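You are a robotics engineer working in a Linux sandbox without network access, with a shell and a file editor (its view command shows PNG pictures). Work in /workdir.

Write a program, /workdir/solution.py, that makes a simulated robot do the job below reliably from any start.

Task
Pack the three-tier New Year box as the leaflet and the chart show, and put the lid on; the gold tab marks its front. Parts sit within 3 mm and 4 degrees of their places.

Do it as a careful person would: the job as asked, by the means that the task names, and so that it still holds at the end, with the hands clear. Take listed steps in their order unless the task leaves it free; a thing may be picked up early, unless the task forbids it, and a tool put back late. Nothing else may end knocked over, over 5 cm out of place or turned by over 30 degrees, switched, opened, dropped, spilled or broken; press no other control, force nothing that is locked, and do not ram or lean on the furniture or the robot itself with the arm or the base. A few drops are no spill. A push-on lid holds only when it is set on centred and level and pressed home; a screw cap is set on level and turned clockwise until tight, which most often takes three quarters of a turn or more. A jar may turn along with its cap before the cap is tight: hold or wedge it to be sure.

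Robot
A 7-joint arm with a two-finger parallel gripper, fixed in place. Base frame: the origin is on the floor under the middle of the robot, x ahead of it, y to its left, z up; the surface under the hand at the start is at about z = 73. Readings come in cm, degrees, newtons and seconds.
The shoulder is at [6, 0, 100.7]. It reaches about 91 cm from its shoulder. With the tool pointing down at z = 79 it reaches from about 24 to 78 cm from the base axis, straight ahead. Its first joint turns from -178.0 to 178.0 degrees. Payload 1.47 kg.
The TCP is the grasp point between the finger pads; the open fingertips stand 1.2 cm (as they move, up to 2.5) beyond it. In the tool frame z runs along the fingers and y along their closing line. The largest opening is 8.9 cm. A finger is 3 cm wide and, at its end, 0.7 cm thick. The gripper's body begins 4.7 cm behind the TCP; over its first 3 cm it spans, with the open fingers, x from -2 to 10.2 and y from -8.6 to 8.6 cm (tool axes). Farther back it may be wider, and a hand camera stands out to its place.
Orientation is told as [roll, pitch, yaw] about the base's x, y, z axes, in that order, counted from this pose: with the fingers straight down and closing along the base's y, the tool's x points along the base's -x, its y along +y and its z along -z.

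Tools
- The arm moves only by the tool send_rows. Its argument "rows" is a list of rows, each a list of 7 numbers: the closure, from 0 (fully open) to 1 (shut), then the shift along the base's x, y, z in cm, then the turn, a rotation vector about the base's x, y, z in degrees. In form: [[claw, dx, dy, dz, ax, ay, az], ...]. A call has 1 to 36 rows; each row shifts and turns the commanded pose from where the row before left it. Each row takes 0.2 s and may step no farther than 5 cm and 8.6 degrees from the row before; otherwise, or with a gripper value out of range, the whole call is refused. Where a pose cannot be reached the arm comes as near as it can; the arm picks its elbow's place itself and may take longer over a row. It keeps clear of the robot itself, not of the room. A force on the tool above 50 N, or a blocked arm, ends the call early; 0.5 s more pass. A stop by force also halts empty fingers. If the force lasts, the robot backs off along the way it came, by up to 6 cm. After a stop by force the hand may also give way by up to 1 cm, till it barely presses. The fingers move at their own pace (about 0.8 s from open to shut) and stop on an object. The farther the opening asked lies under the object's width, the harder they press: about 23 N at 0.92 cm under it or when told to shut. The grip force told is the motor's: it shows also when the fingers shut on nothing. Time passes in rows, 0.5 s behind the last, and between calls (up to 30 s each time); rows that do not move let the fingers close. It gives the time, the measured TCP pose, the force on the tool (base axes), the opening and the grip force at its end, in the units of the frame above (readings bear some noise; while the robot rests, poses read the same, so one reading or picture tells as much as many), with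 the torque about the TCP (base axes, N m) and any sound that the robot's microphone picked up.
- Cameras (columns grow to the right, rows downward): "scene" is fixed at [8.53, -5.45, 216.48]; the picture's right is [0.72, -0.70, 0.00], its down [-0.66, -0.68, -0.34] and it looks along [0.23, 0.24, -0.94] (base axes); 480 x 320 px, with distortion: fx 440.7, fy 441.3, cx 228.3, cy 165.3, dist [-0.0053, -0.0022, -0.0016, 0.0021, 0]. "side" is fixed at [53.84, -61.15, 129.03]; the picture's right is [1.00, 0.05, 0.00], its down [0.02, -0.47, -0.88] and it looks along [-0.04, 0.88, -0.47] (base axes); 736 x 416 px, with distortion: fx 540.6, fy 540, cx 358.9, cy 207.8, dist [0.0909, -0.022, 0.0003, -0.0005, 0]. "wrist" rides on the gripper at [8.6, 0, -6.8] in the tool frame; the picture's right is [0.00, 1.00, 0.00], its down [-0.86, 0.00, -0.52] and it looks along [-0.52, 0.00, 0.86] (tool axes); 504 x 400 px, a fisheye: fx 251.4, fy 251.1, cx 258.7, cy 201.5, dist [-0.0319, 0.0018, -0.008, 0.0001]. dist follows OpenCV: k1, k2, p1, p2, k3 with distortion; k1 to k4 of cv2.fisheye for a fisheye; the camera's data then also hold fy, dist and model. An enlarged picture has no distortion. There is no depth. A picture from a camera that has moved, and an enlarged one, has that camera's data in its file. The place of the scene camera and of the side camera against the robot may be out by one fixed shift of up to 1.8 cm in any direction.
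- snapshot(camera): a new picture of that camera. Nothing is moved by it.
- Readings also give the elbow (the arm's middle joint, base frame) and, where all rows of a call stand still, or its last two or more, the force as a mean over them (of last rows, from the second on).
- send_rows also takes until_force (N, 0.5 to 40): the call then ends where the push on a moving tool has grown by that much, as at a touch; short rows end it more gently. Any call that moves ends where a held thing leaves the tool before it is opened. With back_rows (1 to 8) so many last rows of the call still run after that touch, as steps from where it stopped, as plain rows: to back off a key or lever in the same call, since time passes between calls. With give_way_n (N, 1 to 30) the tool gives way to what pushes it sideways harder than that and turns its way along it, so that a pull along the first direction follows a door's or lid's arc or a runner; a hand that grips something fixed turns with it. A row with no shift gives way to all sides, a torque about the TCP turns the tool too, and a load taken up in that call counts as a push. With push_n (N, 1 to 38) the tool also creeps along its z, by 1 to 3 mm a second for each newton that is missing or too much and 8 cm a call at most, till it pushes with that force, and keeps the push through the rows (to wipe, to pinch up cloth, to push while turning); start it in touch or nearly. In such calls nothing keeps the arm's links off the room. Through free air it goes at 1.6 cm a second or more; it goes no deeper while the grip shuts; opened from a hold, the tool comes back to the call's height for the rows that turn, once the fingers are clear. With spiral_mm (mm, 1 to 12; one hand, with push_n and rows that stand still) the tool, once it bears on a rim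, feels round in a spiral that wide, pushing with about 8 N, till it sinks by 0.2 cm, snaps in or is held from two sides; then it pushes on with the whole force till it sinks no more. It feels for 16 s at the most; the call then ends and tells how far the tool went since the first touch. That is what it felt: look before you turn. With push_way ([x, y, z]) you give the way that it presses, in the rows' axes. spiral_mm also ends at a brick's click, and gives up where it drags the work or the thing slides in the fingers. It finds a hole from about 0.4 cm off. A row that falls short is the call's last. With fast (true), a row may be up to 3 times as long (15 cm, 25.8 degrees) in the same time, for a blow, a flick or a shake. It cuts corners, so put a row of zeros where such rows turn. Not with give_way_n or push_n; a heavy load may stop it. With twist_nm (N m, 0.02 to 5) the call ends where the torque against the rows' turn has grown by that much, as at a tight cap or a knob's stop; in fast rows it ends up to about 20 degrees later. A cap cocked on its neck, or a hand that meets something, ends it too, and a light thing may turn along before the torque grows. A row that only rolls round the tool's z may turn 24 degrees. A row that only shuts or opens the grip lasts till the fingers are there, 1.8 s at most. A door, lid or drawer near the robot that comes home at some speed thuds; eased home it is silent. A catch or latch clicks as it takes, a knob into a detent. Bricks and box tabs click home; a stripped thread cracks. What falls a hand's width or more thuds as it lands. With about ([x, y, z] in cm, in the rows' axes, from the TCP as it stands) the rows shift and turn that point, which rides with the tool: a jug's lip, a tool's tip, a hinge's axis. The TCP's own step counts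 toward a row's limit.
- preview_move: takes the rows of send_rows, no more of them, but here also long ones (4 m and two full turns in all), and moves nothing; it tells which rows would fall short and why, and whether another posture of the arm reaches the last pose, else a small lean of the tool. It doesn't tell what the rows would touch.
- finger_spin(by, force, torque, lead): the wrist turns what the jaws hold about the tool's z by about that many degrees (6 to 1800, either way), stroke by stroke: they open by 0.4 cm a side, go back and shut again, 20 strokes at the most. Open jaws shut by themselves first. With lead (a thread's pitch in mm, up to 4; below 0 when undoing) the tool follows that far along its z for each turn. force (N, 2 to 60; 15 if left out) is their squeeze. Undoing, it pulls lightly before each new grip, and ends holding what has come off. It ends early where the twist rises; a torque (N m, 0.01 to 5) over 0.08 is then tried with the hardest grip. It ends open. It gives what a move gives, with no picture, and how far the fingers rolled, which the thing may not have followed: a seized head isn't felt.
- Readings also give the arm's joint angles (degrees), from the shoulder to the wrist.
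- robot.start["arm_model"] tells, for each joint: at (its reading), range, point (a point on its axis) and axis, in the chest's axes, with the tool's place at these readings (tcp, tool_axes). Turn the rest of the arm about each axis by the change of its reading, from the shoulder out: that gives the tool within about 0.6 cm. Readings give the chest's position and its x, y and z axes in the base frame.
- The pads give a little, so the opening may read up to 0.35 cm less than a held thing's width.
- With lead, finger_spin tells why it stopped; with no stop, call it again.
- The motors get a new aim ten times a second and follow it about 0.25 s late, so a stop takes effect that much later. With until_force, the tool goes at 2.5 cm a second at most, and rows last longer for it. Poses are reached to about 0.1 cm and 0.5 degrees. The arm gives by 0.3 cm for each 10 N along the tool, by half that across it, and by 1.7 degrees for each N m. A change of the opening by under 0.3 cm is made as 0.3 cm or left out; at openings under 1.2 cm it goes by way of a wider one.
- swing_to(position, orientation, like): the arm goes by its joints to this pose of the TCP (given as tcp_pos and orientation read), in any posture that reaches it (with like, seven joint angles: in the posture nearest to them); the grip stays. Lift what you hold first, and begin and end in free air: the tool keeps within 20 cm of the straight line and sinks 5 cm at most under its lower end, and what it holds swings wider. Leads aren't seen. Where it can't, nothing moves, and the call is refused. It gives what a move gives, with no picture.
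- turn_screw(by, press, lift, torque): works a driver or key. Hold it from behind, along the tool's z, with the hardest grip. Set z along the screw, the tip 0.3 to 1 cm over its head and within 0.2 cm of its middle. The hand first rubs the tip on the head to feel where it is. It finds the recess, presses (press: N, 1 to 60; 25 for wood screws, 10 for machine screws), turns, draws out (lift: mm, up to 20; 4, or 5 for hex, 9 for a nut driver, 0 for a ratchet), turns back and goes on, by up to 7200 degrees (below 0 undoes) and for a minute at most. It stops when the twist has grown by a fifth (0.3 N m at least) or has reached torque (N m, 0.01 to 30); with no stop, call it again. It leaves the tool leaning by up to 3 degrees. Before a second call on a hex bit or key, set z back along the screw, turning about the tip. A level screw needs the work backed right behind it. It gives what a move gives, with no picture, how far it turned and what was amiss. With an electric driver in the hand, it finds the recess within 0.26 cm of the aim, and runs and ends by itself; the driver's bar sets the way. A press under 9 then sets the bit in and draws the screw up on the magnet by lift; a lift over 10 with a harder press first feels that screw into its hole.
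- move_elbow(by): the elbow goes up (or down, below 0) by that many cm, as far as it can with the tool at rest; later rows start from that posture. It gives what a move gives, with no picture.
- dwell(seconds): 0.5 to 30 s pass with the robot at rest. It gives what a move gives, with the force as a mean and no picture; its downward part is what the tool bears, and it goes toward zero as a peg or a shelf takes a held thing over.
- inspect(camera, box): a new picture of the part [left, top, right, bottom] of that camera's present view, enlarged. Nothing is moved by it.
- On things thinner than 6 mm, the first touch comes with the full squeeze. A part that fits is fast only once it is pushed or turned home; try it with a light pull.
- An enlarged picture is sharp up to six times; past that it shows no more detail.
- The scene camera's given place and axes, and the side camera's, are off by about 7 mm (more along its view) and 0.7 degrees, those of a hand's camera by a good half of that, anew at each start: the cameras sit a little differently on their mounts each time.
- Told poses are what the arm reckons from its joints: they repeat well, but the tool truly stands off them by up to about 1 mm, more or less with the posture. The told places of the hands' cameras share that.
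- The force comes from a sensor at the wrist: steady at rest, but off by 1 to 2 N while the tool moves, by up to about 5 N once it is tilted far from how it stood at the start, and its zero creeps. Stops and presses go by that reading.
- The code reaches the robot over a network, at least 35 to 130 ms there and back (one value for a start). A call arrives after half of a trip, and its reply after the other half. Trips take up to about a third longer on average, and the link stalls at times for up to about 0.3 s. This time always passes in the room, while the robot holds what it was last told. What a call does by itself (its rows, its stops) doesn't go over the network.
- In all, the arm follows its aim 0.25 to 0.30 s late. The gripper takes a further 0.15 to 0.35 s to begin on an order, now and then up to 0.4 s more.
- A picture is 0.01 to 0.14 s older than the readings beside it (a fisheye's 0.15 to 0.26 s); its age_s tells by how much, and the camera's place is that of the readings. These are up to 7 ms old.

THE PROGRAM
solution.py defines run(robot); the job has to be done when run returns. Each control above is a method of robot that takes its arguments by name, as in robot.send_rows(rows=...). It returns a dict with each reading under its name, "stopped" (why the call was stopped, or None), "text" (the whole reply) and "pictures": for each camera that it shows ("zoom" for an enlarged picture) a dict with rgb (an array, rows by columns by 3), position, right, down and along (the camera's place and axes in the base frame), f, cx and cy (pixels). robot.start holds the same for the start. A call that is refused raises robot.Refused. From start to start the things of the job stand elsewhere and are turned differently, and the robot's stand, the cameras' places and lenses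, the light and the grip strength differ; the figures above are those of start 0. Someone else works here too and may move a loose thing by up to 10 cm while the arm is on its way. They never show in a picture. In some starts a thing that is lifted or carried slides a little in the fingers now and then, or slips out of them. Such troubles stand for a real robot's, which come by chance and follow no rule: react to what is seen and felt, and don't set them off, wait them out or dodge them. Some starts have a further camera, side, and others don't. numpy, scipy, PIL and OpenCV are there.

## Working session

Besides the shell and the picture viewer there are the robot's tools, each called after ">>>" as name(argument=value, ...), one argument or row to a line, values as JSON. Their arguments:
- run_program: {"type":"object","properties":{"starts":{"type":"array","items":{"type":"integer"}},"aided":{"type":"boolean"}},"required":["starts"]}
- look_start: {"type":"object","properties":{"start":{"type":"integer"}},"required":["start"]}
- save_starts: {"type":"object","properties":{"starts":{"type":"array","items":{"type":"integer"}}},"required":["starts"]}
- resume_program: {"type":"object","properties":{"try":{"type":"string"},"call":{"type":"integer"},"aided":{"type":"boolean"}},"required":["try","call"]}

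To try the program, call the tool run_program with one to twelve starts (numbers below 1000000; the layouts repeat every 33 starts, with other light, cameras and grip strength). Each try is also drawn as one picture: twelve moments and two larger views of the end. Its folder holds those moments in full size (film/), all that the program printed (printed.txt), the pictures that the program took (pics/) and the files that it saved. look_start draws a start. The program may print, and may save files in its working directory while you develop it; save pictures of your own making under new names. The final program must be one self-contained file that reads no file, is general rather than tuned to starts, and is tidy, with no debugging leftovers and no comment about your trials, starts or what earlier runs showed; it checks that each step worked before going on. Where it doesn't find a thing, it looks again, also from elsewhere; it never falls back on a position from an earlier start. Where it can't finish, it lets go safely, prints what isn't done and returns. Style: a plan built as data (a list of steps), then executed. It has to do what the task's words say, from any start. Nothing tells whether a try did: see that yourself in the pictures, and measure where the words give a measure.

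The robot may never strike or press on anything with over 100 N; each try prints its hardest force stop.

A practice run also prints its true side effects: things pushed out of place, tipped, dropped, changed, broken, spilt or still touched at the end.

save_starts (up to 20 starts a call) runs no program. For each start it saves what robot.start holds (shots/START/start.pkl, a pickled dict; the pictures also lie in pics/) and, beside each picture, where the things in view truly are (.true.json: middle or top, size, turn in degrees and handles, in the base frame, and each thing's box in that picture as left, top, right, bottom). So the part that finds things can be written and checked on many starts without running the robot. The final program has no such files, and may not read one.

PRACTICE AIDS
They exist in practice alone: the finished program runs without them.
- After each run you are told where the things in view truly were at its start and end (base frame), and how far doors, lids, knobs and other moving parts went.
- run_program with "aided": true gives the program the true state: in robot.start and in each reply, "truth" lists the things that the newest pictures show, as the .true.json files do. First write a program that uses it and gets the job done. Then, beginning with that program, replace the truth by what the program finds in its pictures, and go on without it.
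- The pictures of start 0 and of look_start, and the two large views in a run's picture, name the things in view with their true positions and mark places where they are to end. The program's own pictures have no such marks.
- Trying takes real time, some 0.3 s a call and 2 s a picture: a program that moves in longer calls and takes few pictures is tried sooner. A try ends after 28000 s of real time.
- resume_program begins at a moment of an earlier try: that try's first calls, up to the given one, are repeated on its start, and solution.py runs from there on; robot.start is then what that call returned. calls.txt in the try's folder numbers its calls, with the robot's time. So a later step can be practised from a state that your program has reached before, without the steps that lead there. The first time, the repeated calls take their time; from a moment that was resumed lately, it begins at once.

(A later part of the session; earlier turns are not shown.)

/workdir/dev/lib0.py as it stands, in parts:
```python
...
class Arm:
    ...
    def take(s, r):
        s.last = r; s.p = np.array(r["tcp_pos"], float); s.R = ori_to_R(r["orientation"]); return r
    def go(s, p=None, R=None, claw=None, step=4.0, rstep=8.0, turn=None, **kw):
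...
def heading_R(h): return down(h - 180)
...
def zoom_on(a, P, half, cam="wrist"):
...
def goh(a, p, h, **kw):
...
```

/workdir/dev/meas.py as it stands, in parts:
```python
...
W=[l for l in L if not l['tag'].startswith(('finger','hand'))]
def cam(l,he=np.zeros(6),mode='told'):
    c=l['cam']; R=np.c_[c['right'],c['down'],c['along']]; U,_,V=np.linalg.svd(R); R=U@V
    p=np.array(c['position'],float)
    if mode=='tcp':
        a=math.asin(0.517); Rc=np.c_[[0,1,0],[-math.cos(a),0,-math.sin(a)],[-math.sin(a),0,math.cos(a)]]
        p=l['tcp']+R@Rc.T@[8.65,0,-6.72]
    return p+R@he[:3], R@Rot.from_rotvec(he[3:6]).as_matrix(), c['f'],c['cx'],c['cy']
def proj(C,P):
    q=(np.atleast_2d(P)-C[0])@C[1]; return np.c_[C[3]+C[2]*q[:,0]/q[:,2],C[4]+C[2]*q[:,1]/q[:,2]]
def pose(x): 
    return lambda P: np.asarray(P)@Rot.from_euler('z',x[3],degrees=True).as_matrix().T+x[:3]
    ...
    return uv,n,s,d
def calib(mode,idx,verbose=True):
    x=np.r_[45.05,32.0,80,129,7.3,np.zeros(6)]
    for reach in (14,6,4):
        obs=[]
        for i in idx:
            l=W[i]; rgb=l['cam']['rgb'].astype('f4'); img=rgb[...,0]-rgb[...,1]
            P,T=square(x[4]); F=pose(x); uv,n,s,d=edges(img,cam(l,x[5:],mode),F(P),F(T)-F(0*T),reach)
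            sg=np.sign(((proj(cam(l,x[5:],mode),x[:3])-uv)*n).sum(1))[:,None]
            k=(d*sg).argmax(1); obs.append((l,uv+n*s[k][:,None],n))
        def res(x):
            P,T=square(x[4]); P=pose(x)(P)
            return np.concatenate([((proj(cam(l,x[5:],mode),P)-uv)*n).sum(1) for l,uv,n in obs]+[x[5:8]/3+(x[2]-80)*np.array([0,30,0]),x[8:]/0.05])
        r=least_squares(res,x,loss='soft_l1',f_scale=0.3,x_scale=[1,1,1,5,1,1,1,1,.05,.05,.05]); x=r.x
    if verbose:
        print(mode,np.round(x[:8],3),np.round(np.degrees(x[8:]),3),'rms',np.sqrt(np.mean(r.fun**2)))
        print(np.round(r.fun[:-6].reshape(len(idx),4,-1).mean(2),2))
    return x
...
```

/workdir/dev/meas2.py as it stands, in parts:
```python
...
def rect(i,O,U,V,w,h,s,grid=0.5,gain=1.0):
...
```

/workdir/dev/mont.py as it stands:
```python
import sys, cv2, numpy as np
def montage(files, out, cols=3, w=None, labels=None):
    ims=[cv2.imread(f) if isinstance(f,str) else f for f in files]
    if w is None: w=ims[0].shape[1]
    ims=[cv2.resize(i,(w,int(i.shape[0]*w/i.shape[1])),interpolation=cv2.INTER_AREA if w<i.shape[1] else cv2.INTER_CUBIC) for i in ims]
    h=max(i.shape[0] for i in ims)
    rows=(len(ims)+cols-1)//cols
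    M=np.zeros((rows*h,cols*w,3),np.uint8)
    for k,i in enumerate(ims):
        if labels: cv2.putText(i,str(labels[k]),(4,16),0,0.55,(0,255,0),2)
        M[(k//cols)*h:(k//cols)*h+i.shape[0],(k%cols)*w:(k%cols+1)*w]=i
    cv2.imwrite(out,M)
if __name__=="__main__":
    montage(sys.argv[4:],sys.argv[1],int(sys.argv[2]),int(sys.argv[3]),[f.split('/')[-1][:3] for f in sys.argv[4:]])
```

View /workdir/view/a.png

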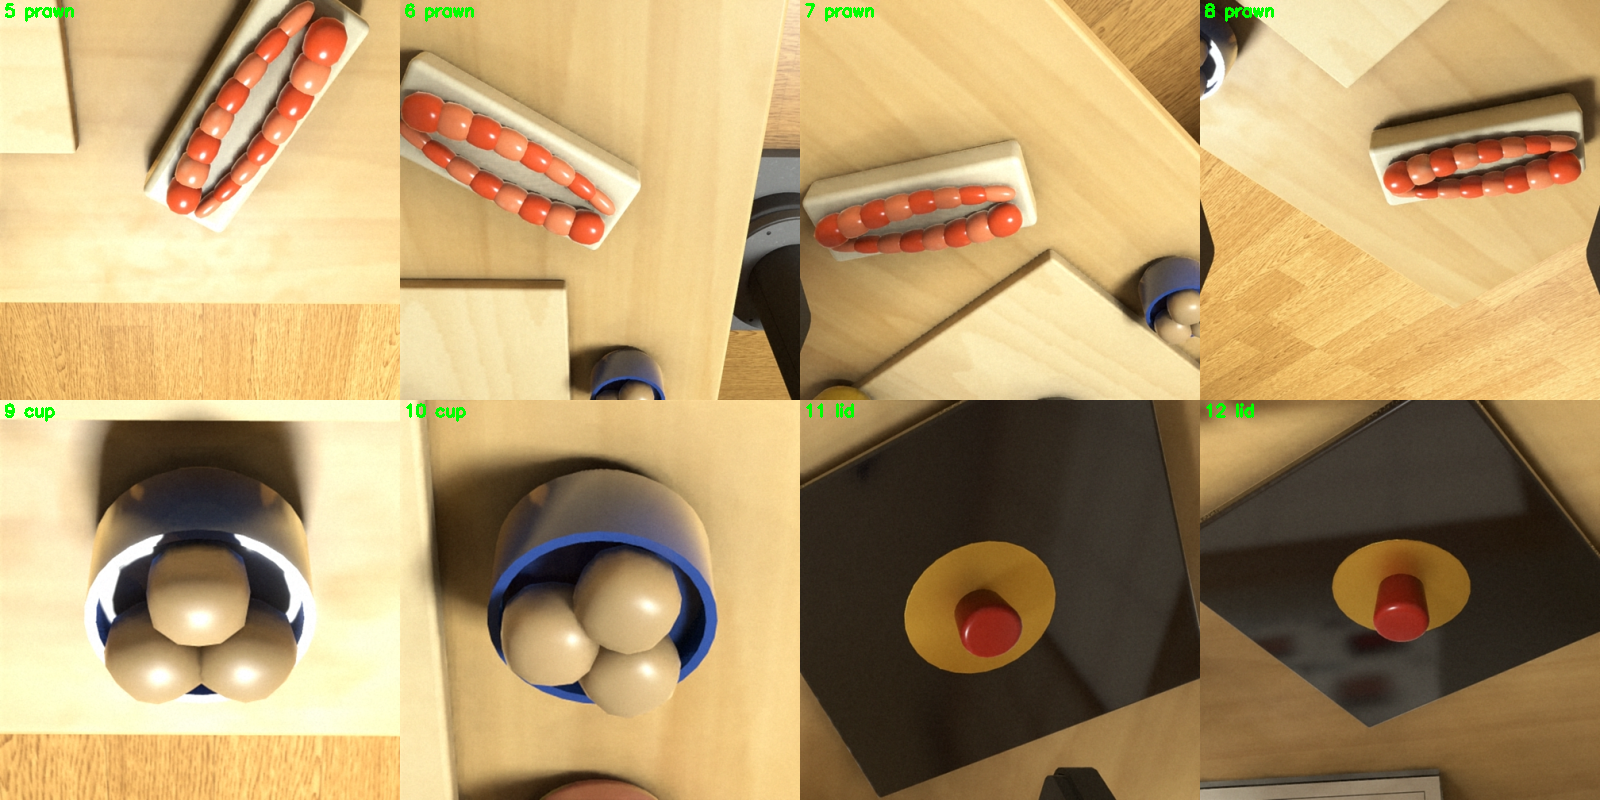

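View /workdir/view/b.png

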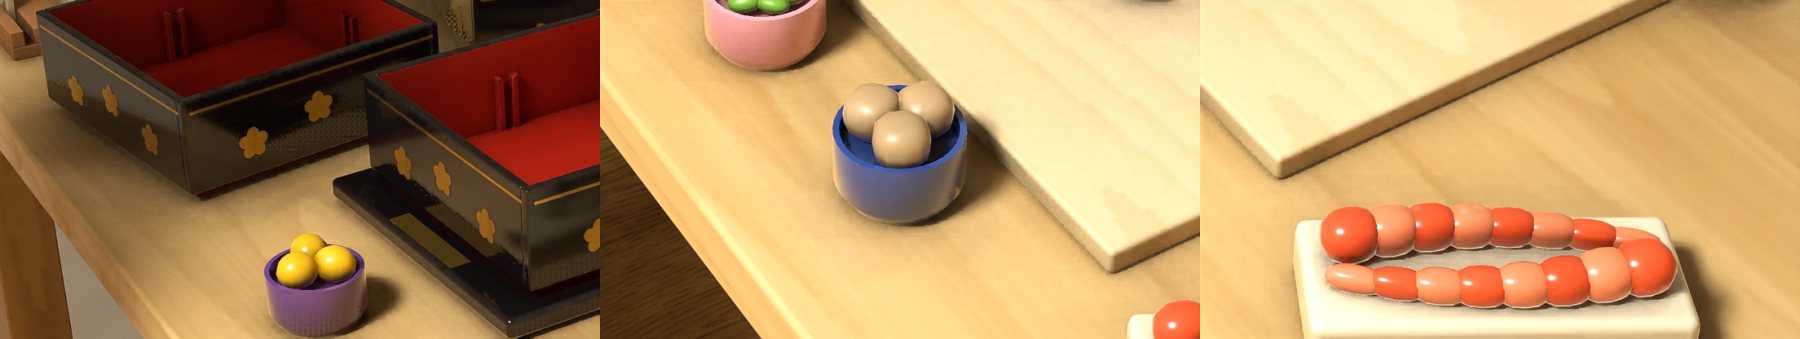

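```bash
cd /workdir/dev; sed -i 's/def calib(mode,idx,verbose=True):/def calib(mode,idx,verbose=True,x0=[45.05,32.0,80,129]):/; s/x=np.r_\[45.05,32.0,80,129,7.3/x=np.r_[x0,7.3/' meas.py; cat > meas3.py <<'EOF'
import meas
from meas import *
from mont import montage
W[:]=pickle.load(open('/workdir/runs/008_start1/log.pkl','rb'))
x=calib('tcp',range(5),x0=[51.8,0.7,80,-86]); he=x[5:]
def C(i): return cam(W[i],he,'tcp')
def ray(i,uv):
    c=C(i); d=c[1]@[(uv[0]-c[3])/c[2],(uv[1]-c[4])/c[2],1]; return c[0],d/np.linalg.norm(d)
def tri(*obs):
    A=0;b=0
    for i,u,v in obs:
        o,d=ray(i,(u*1.26,v*1.26)); M=np.eye(3)-np.outer(d,d); A=A+M; b=b+M@o
    return np.linalg.solve(A,b)
def draw(i,curves,s=2):
    im=cv2.resize(W[i]['cam']['rgb'][:,:,::-1].copy(),None,fx=s,fy=s,interpolation=cv2.INTER_CUBIC)
    for P in curves:
        for u,v in (proj(C(i),P)+.5)*s-.5: cv2.circle(im,(int(round(u)),int(round(v))),1,(0,255,0),-1)
    return im
def circ(c,r,z,n=60): t=np.linspace(0,6.283,n); return np.c_[c[0]+r*np.cos(t),c[1]+r*np.sin(t),0*t+z]
def rectg(c,yaw,a,b,z):
    t=np.linspace(-1,1,25); P=np.vstack([np.c_[t*a,0*t+b],np.c_[t*a,0*t-b],np.c_[0*t+a,t*b],np.c_[0*t-a,t*b]]); P=np.c_[P,0*P[:,0]]
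    return pose(np.r_[c[0],c[1],z,yaw])(P)
if __name__=='__main__':
    h1=tri((6,22,113),(7,32,230),(8,365,166)); h2=tri((6,186,230),(7,205,220),(8,199,179)); print('heads',h1,h2,np.linalg.norm(h1-h2))
    print('knob',tri((11,191,229),(12,201,221)), 'disc',tri((11,180,207),(12,201,187)))
    print('cup', tri((9,200,217),(10,202,218)))
    c=(h1+h2)/2; yaw=math.degrees(math.atan2(*(h1-h2)[1::-1])); print(c,yaw)
    cc=tri((9,200,217),(10,202,218)); k=tri((11,180,207),(12,201,187))
    ims=[draw(i,[rectg(c,yaw+dy,6,2.2,74.6),rectg(c,yaw+dy,6,2.2,73)]) for i,dy in ((6,-8),(8,-8))]
    ims+=[draw(i,[circ(cc,2.3,75.6),circ(cc,2.05,75.6),circ(cc,2.3,73)]) for i in (9,10)]
    ims+=[draw(i,[circ(k,2.7,74),circ(k,1.0,74),circ(k,1.0,76.2),rectg(k,116,7.8,7.8,74)]) for i in (11,12)]
    montage(ims,'/workdir/view/a.png',3,640)
EOF
python3 meas3.py
```

```text
tcp [ 5.1821e+01  7.8600e-01  7.9997e+01 -8.5958e+01  7.3200e+00  2.4000e-02
  1.9900e-01  3.7500e-01] [ 0.162  0.078 -0.546] rms 0.37761656013263906
[[-0.38 -0.04 -0.06  0.11]
 [ 0.18 -0.06 -0.29  0.36]
 [-0.2   0.04 -0.04 -0.01]
 [ 0.3   0.25  0.21  0.64]
 [-0.1   0.15 -0.15 -0.01]]
heads [ 45.65217245 -54.70094893  75.74902722] [ 38.7404376  -49.10571474  75.91677535] 8.894203944170243
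knob [62.09218692 49.2026233  75.9577197 ] disc [62.19499986 49.18451571 74.11503234]
cup [ 36.3699735  -36.68044011  75.59796903]
[ 42.19630502 -51.90333183  75.83290128] -38.99109549054807
```

View /workdir/view/a.png

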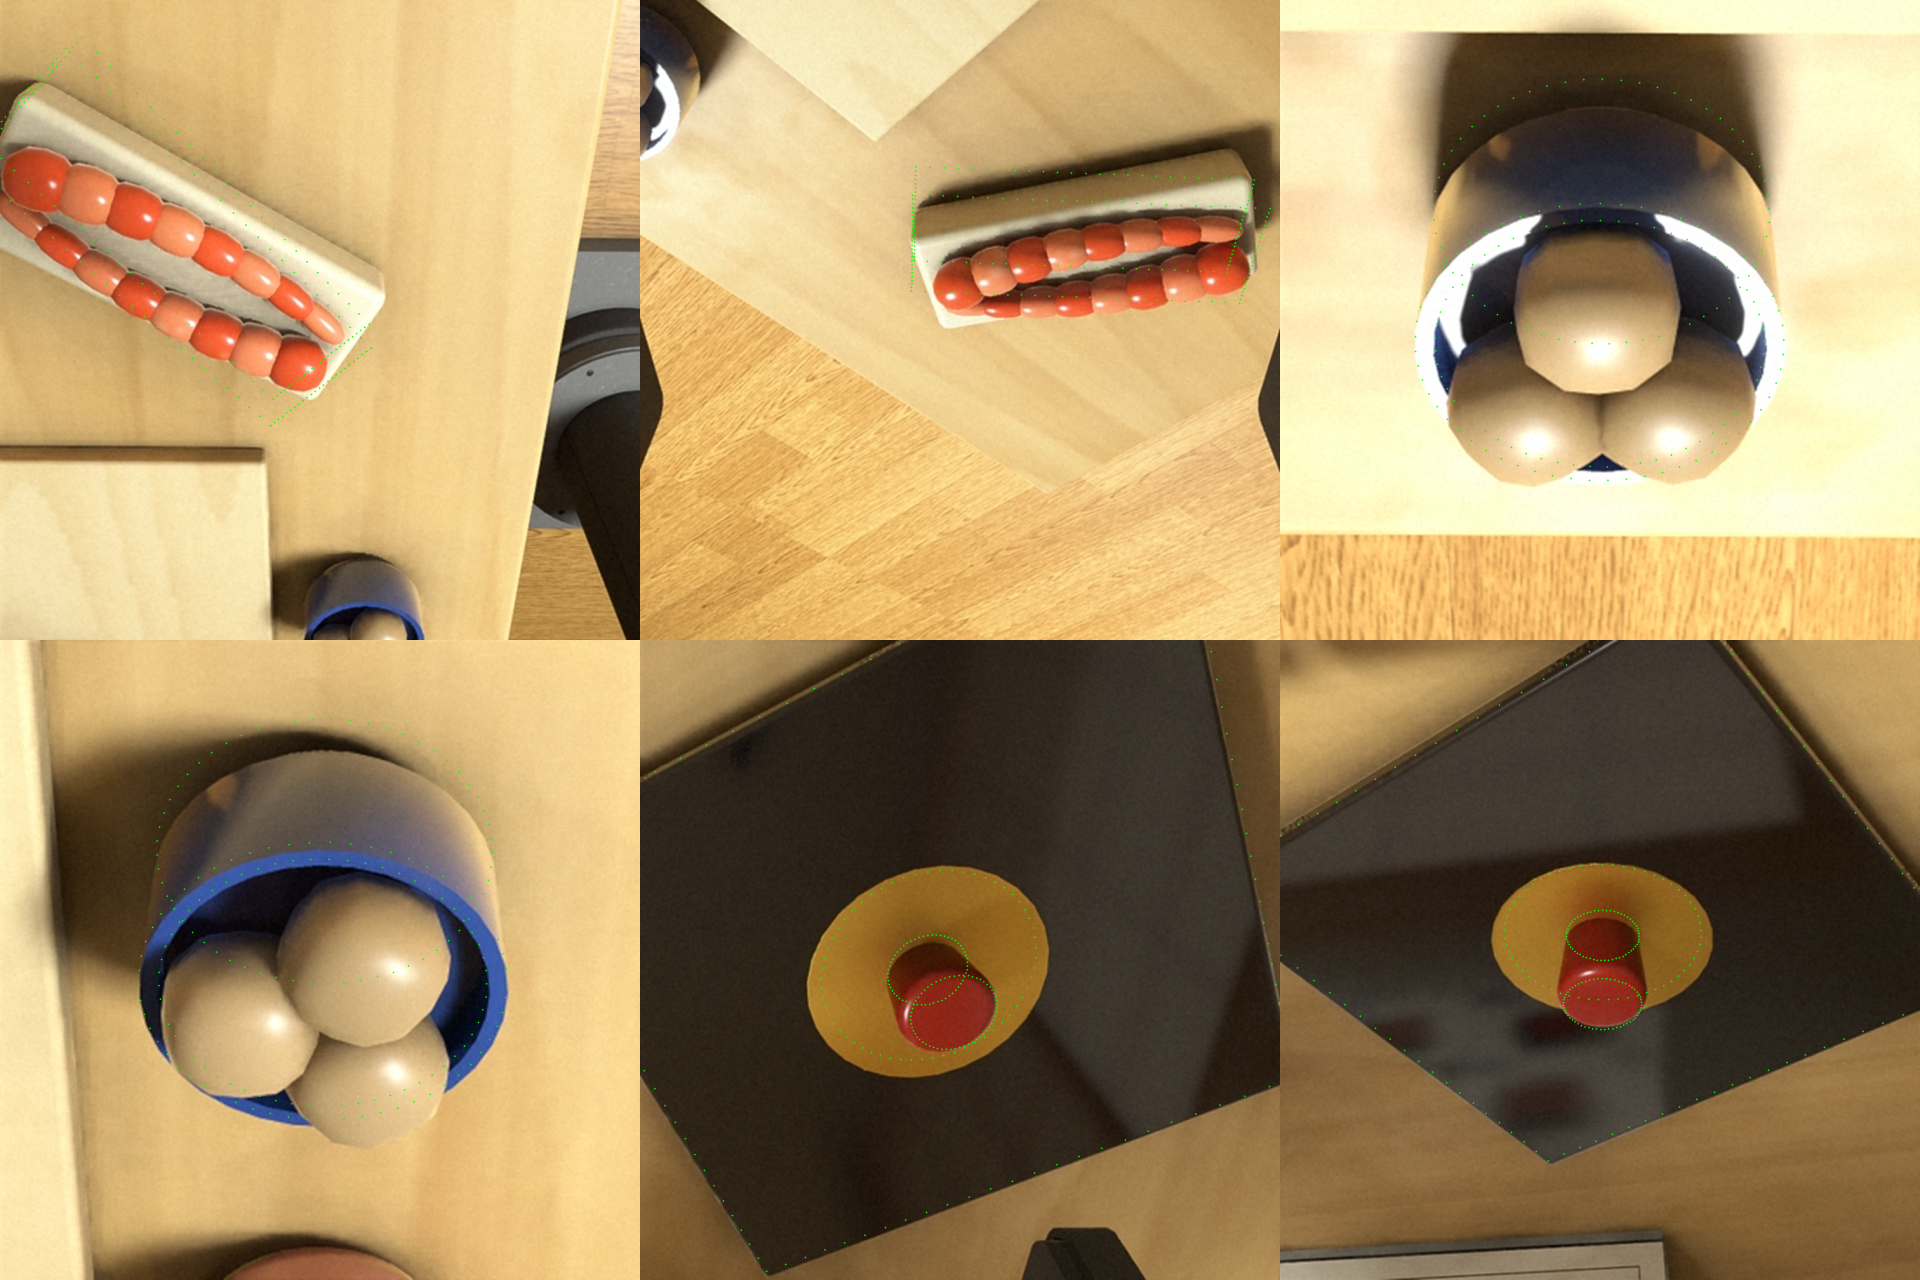

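```bash
cd /workdir/dev; cat > meas4.py <<'EOF'
from meas3 import *
import meas2
meas2.C=C
h1=tri((6,22,113),(7,32,230),(8,365,166)); h2=tri((6,186,230),(7,205,220),(8,199,179)); c=(h1+h2)/2
yaw=-30.5; d=meas2.d; Z=meas2.Z
ims=[]
for i in (5,6,7,8): ims.append(meas2.rect(i,[c[0],c[1],75.0],d(yaw),d(yaw+90),7,4.5,64))
for i,sg in ((6,-1),(8,1)): ims.append(meas2.rect(i,np.array([c[0],c[1],75.0])+sg*2.2*d(yaw+90),d(yaw),Z,7,4.5,64))
montage(ims,'/workdir/view/a.png',2,896)
EOF
sed -i 's/^x=calib(.tcp.,range(8)); he=x\[5:\]/if __name__=="__main__": x=calib("tcp",range(8)); he=x[5:]/; s/f.{g:g}./f"{round(g,2):g}"/g' meas2.py; python3 meas4.py
```

```text
tcp [ 5.1821e+01  7.8600e-01  7.9997e+01 -8.5958e+01  7.3200e+00  2.4000e-02
  1.9900e-01  3.7500e-01] [ 0.162  0.078 -0.546] rms 0.37761656013263906
[[-0.38 -0.04 -0.06  0.11]
 [ 0.18 -0.06 -0.29  0.36]
 [-0.2   0.04 -0.04 -0.01]
 [ 0.3   0.25  0.21  0.64]
 [-0.1   0.15 -0.15 -0.01]]
```

View /workdir/view/a.png

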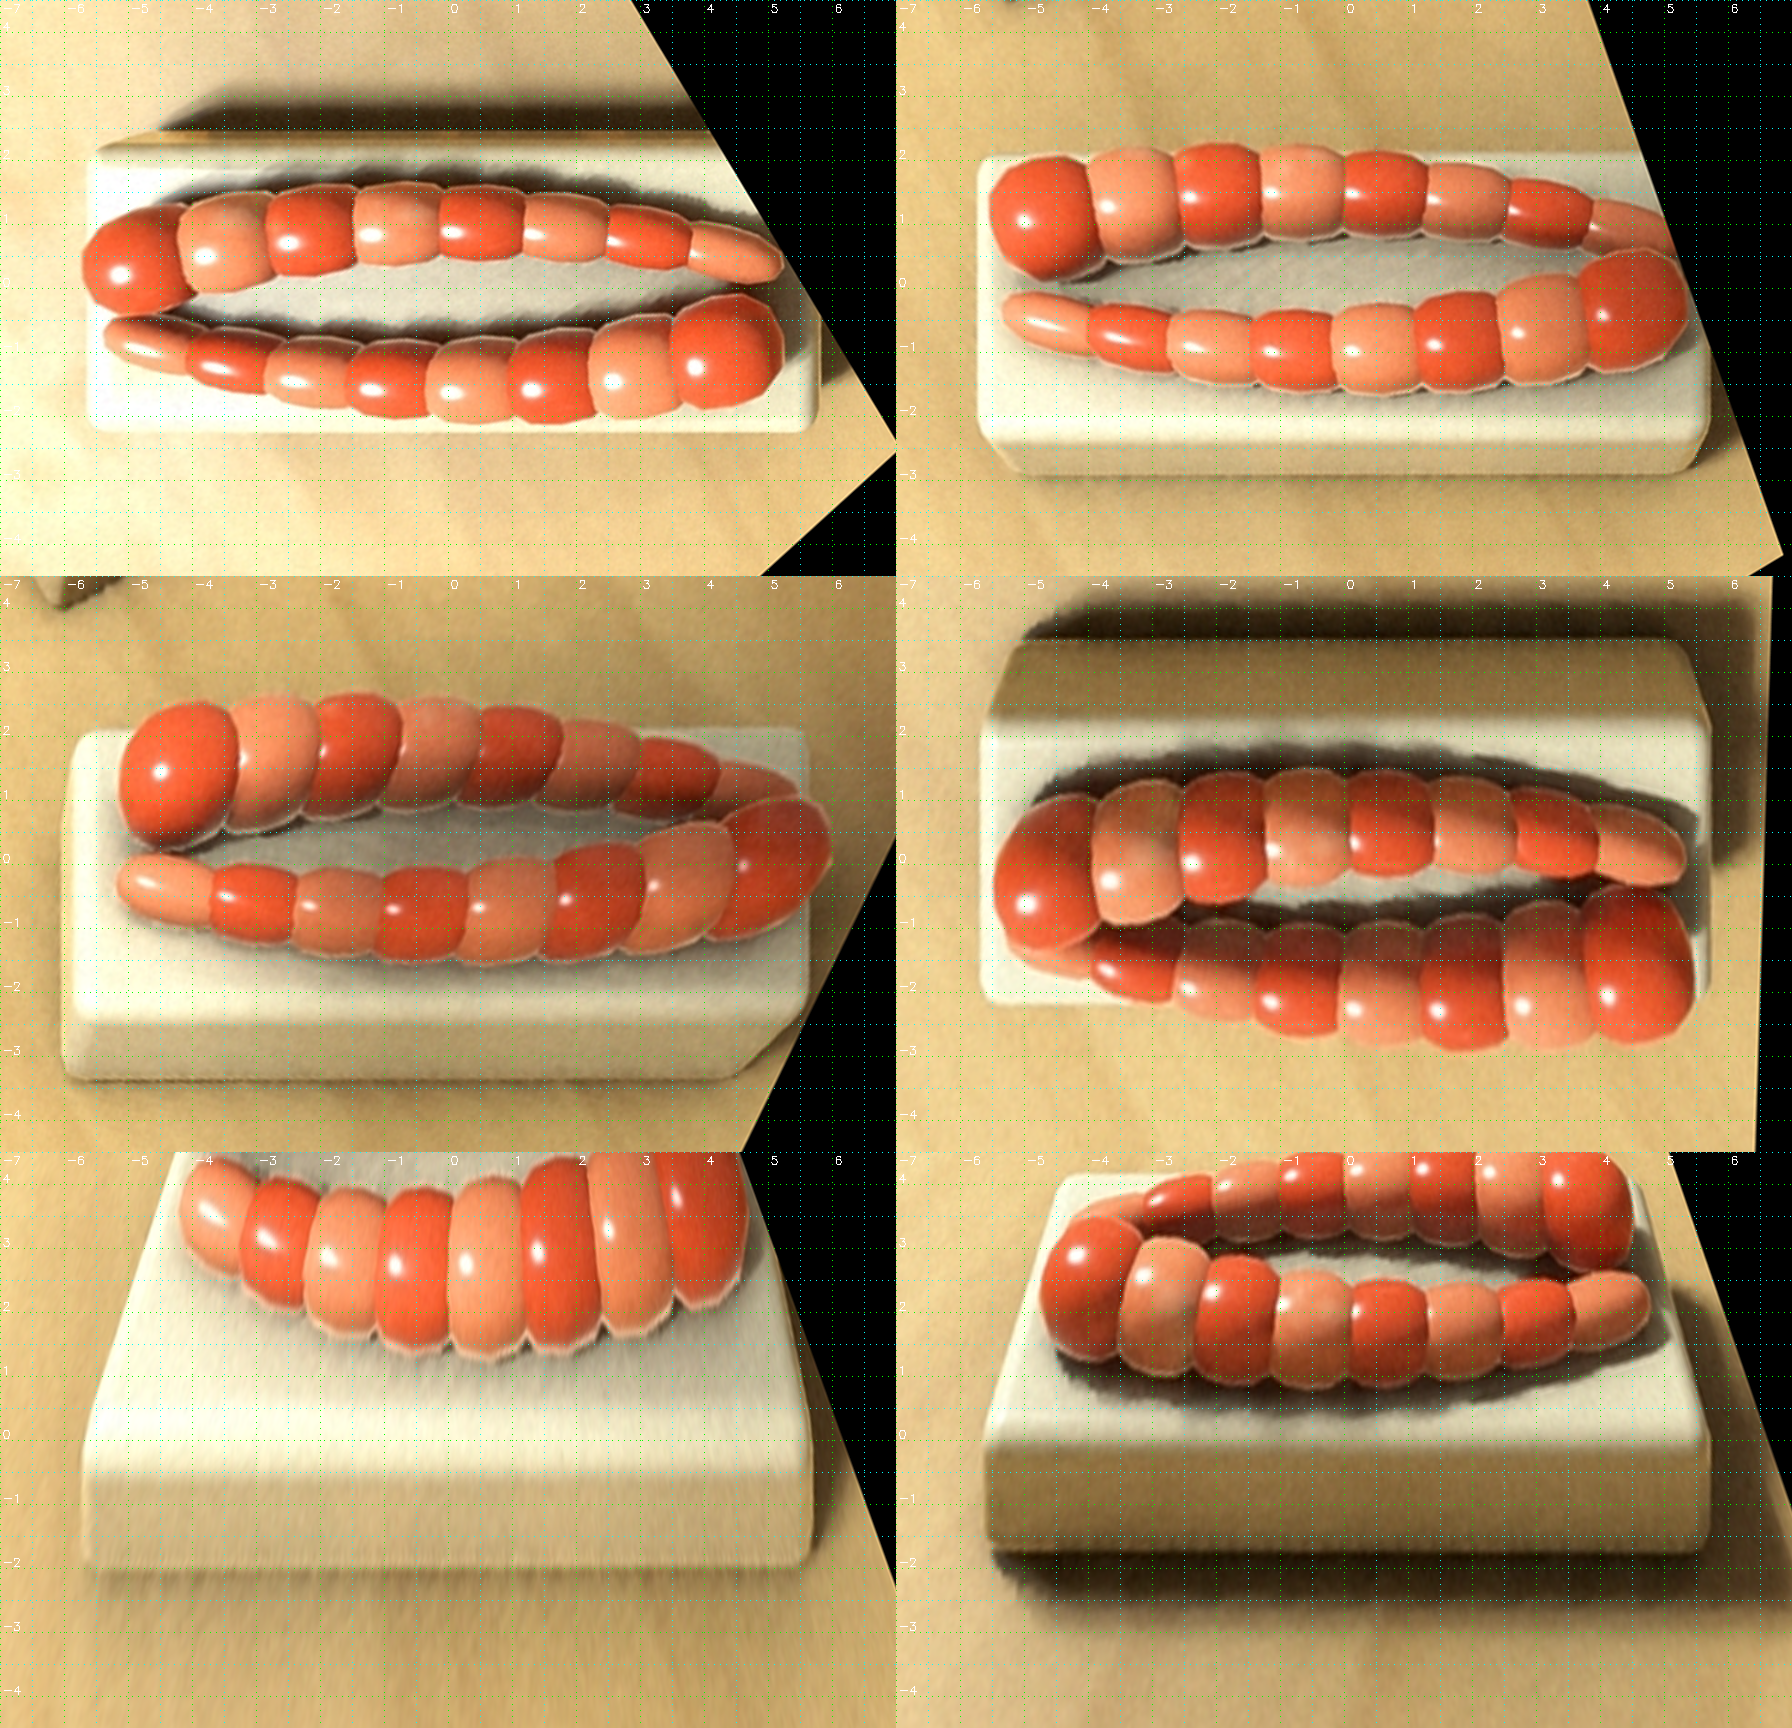

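```bash
cd /workdir; cat dev/lib0.py > solution.py; cat >> solution.py <<'EOF'
LOG=[]
def shot(a, tag, P=None, half=None, cam="wrist"):
    c = zoom_on(a, P, half, cam) if P is not None else a.r.snapshot(camera=cam)["pictures"][cam]
    LOG.append(dict(tag=tag, cam=c, tcp=a.p.copy(), R=a.R.copy(), gap=a.last["finger_gap"], q=a.last["joint angles"]))
    pickle.dump(LOG, open("log.pkl", "wb"))
def view(a, P, h, back, up):
    d = np.array([math.cos(math.radians(h)), math.sin(math.radians(h)), 0])
    goh(a, np.array(P) + d * (back - 8.6) + [0, 0, up - 6.8], h); a.go()
def run(robot):
    a = Arm(robot)
    r=a.take(robot.swing_to(position=[50,0,100],orientation=[0,0,180],like=[0,5,0,105,0,70,0])); print(r["text"])
    rng=np.random.default_rng(0)
    P0=np.array([50,0,100.]); R0_=heading_R(0); cp=P0.copy(); cR=R0_.copy()
    def raw(rows,tag,**kw):
        nonlocal cp,cR
        for x in rows: cp=cp+x[:3]; cR=Rot.from_rotvec(np.radians(x[3:])).as_matrix()@cR
        r=a.take(robot.send_rows(rows=[[0]+[float(v) for v in x] for x in rows],**kw)); print("RAW",tag,np.round(a.p-cp,2),np.round(np.degrees(Rot.from_matrix(a.R@cR.T).as_rotvec()),1),r["joint angles"])
    Z=np.zeros(6)
    raw([Z],"zero")
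    for k in range(12): raw([np.r_[0,0,0,0,0,0.15]],"yaw+")
    for k in range(8): raw([np.r_[0,0,0,0,0,-0.15]],"yaw-")
    for k in range(12): raw([np.r_[0,0.03,0,0,0,0]],"y+")
    for k in range(8): raw([np.r_[0,-0.03,0,0,0,0]],"y-")
    for amp in (0.3,1,):
      for k in range(6):
        raw([np.r_[rng.uniform(-2,2,3),0,0,rng.uniform(-5,5)],Z],"move")
        d=np.r_[rng.choice([-1,1],3)*0.5,rng.choice([-1,1],3)*2]*amp
        raw([d,Z,-d,Z],f"wiggle{amp}")
        d=np.r_[0.3,0.3,0.3,1,1,1]*amp
        raw([d,-1.7*d,1.15*d,-0.7*d,0.35*d,-0.1*d,Z],f"ring{amp}")
    B=np.array([51.82,0.79,80]); h=4.04
    for hh,back,up in ((94,8,25),(4,8,25),(-86,8,25),(4,16,32),(-40,2,24)):
        view(a,B,hh,back,up); shot(a,"B",np.array(B)-[0,0,1],105)
    # push the rear tier from outside
    T=np.array([63.7,23.5,78.8]); yaw=167.0
    u=np.array([math.cos(math.radians(yaw-90)),math.sin(math.radians(yaw-90)),0])
    a.go(claw=1.0)
    goh(a,T+u*10.5+[0,0,18],yaw-180); 
    view(a,T,yaw-180,8,22); shot(a,"T",T,120)
    for d,stop in ((0.5,8.2),(0.8,8.2),(1.2,8.2),(1.7,8.2),(2.5,8.2),(3.3,8.2),(3.9,8.2),(4.5,8.2)):
        goh(a,T+u*11.5+[0,0,8],yaw-180); a.go(T+u*11.5+[0,0,2.5-d]); a.go(T+u*9.5+[0,0,2.5-d],step=0.5); a.go(T+u*stop+[0,0,2.5-d],step=0.1); a.go()
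        shot(a,f"push{d}")
        a.go(T+u*11.5+[0,0,2.5-d]); a.go(T+u*11.5+[0,0,8])
        view(a,T,yaw-180,8,22); shot(a,"T",T,120)
EOF
sed -i 's/T=np.array(\[63.7,23.5,78.8\]); yaw=167.0/T=np.array([63.7,23.5,78.8]); yaw=167.0/; s/u=np.array(\[math.cos(math.radians(yaw-90)),math.sin(math.radians(yaw-90)),0\])/u=-np.array([math.cos(math.radians(yaw-90)),math.sin(math.radians(yaw-90)),0])/' solution.py
```

```text
(no output)
```

>>> run_program(
  starts=[1],
  aided=true,
)

```text
start 1: the program ran to its end; ended at 226 s after 187 calls; force stops 0; side effects: none; picture: runs/009_start1/film.png
truly, at the start (base frame, cm): footed bottom tier middle [51.4, 0.7, 76.5], turned -86.0 degrees; lacquer tier middle [41.7, 20.9, 75.9], turned -80.0 degrees; lacquer tier middle [63.7, 23.5, 75.9], turned 167.0 degrees; lacquer lid middle [62.1, 49.1, 74.6], turned 116.0 degrees; long divider middle [48.9, 41.6, 75.6], turned -90.0 degrees; long divider middle [45.9, 41.6, 75.6], turned -90.0 degrees; long divider middle [42.9, 41.6, 75.6], turned -90.0 degrees; long divider middle [39.9, 41.6, 75.6], turned -90.0 degrees; long divider middle [36.9, 41.5, 75.6], turned -90.0 degrees; short divider middle [33.9, 41.7, 75.6], turned -90.0 degrees; taro cup middle [36.4, -36.7, 74.8], turned 2.0 degrees; carrot cup middle [73.3, -23.3, 74.8], turned 3.0 degrees; lotus root cup middle [52.1, -15.6, 75.8], turned 16.0 degrees; kelp roll cup middle [60.4, -43.8, 75.8], turned 40.0 degrees; black bean cup middle [34.1, -17.4, 74.8], turned 35.0 degrees; chestnut cup middle [36.5, -1.6, 74.8], turned 79.0 degrees
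truly, at the end (base frame, cm): footed bottom tier middle [51.4, 0.7, 76.5], turned -86.0 degrees; lacquer tier middle [41.7, 20.9, 75.9], turned -80.0 degrees; lacquer tier middle [64.0, 24.6, 75.9], turned 167.0 degrees; lacquer lid middle [62.1, 49.1, 74.6], turned 116.0 degrees; long divider middle [48.9, 41.6, 75.6], turned -90.0 degrees; long divider middle [45.9, 41.6, 75.6], turned -90.0 degrees; long divider middle [42.9, 41.6, 75.6], turned -90.0 degrees; long divider middle [39.9, 41.6, 75.6], turned -90.0 degrees; long divider middle [36.9, 41.5, 75.6], turned -90.0 degrees; short divider middle [33.9, 41.7, 75.6], turned -90.0 degrees; taro cup middle [36.4, -36.7, 74.8], turned 2.0 degrees; carrot cup middle [73.3, -23.3, 74.8], turned 3.0 degrees; lotus root cup middle [52.1, -15.6, 75.8], turned 16.0 degrees; kelp roll cup middle [60.4, -43.8, 75.8], turned 40.0 degrees; black bean cup middle [34.1, -17.4, 74.8], turned 35.0 degrees; chestnut cup middle [36.5, -1.6, 74.8], turned 79.0 degrees
2, 10.6, 105.5, -8.6, 42.0, 31.3] None t 207.4 real 0.7 []
go [61.11 12.29 86.8 ] -> [61.14, 12.34, 86.86] [-0.1, 0.0, 166.9] F [0.1, 1.0, 0.5] M [-0.13, 0.02, -0.01] gap 0.0 18.0 q [2.1, 24.3, 11.9, 102.2, -5.9, 54.1, 29.6] None t 208.7 real 0.8 []
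go [63.12 23.63 94.  ] -> [63.07, 23.64, 94.0] [0.2, -0.3, 167.0] F [-0.7, 0.6, 0.3] M [-0.07, -0.1, -0.01] gap 0.0 18.1 q [11.0, 31.6, 15.8, 79.2, -8.7, 70.7, 40.5] None t 210.1 real 1.2 []
go None -> [63.07, 23.59, 93.96] [0.1, -0.3, 167.0] F [-0.7, 0.5, 0.3] M [-0.06, -0.1, 0.0] gap 0.0 18.0 q [10.9, 31.5, 15.8, 79.4, -8.6, 70.5, 40.4] None t 210.9 real 0.5 []
zoom wrist [63.7 23.5 78.8] [137, 56, 377, 246] 1.64 times; it has an f, cx and cy of its own
go [61.11 12.29 86.8 ] -> [61.2, 12.38, 86.89] [-0.2, 0.0, 167.0] F [-0.4, 0.3, 0.6] M [-0.03, -0.05, -0.02] gap 0.0 18.2 q [0.9, 24.4, 13.4, 102.0, -6.5, 54.3, 29.9] None t 213.2 real 1.3 []
go [61.11 12.29 76.8 ] -> [61.07, 12.19, 76.71] [-0.2, 0.0, 167.0] F [-0.2, 0.5, 0.6] M [-0.06, -0.03, 0.0] gap 0.0 17.4 q [2.3, 34.1, 11.1, 105.6, -9.2, 41.2, 31.4] None t 215.2 real 1.1 []
go [61.56 14.24 76.8 ] -> [61.61, 14.29, 76.88] [-0.2, 0.0, 167.1] F [-0.6, 0.9, 0.5] M [-0.12, -0.08, 0.0] gap 0.0 17.7 q [4.4, 35.4, 11.2, 102.9, -9.4, 42.5, 33.4] None t 216.8 real 1.0 []
go [61.86 15.51 76.8 ] -> [61.88, 15.39, 76.84] [-0.3, 0.1, 167.0] F [-0.7, -0.8, 3.0] M [0.01, -0.05, 0.0] gap 0.0 17.9 q [5.4, 36.3, 11.3, 101.5, -9.4, 42.9, 34.3] None t 220.0 real 2.3 []
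go None -> [61.88, 15.39, 76.84] [-0.3, 0.1, 167.0] F [-0.6, -0.9, 2.9] M [0.02, -0.04, -0.01] gap 0.0 17.8 q [5.4, 36.3, 11.3, 101.5, -9.4, 42.9, 34.3] None t 220.8 real 0.9 []
go [61.11 12.29 76.8 ] -> [61.03, 12.27, 76.69] [-0.2, 0.0, 167.0] F [-0.1, 0.2, 0.5] M [-0.03, -0.01, -0.01] gap 0.0 17.6 q [2.6, 34.0, 10.9, 105.7, -9.0, 41.0, 31.5] None t 221.9 real 0.7 []
go [61.11 12.29 86.8 ] -> [61.19, 12.37, 86.83] [-0.2, 0.0, 167.0] F [-0.4, 0.5, 0.3] M [-0.07, -0.06, -0.01] gap 0.0 17.7 q [1.7, 24.4, 12.4, 102.1, -6.0, 54.1, 29.5] None t 223.2 real 0.9 []
go [63.12 23.63 94.  ] -> [63.08, 23.67, 93.89] [0.3, 0.3, 167.0] F [-1.2, 0.2, 0.2] M [-0.02, -0.18, 0.0] gap 0.0 17.6 q [12.3, 31.1, 14.0, 80.0, -8.1, 69.7, 40.2] None t 224.7 real 0.9 []
go None -> [63.06, 23.65, 93.93] [0.1, 0.3, 167.1] F [-0.1, 0.3, 0.5] M [-0.04, -0.01, -0.01] gap 0.0 17.7 q [12.2, 30.9, 14.1, 80.2, -8.0, 69.6, 40.1] None t 225.5 real 0.5 []
zoom wrist [63.7 23.5 78.8] [137, 57, 377, 248] 1.64 times; it has an f, cx and cy of its own
```

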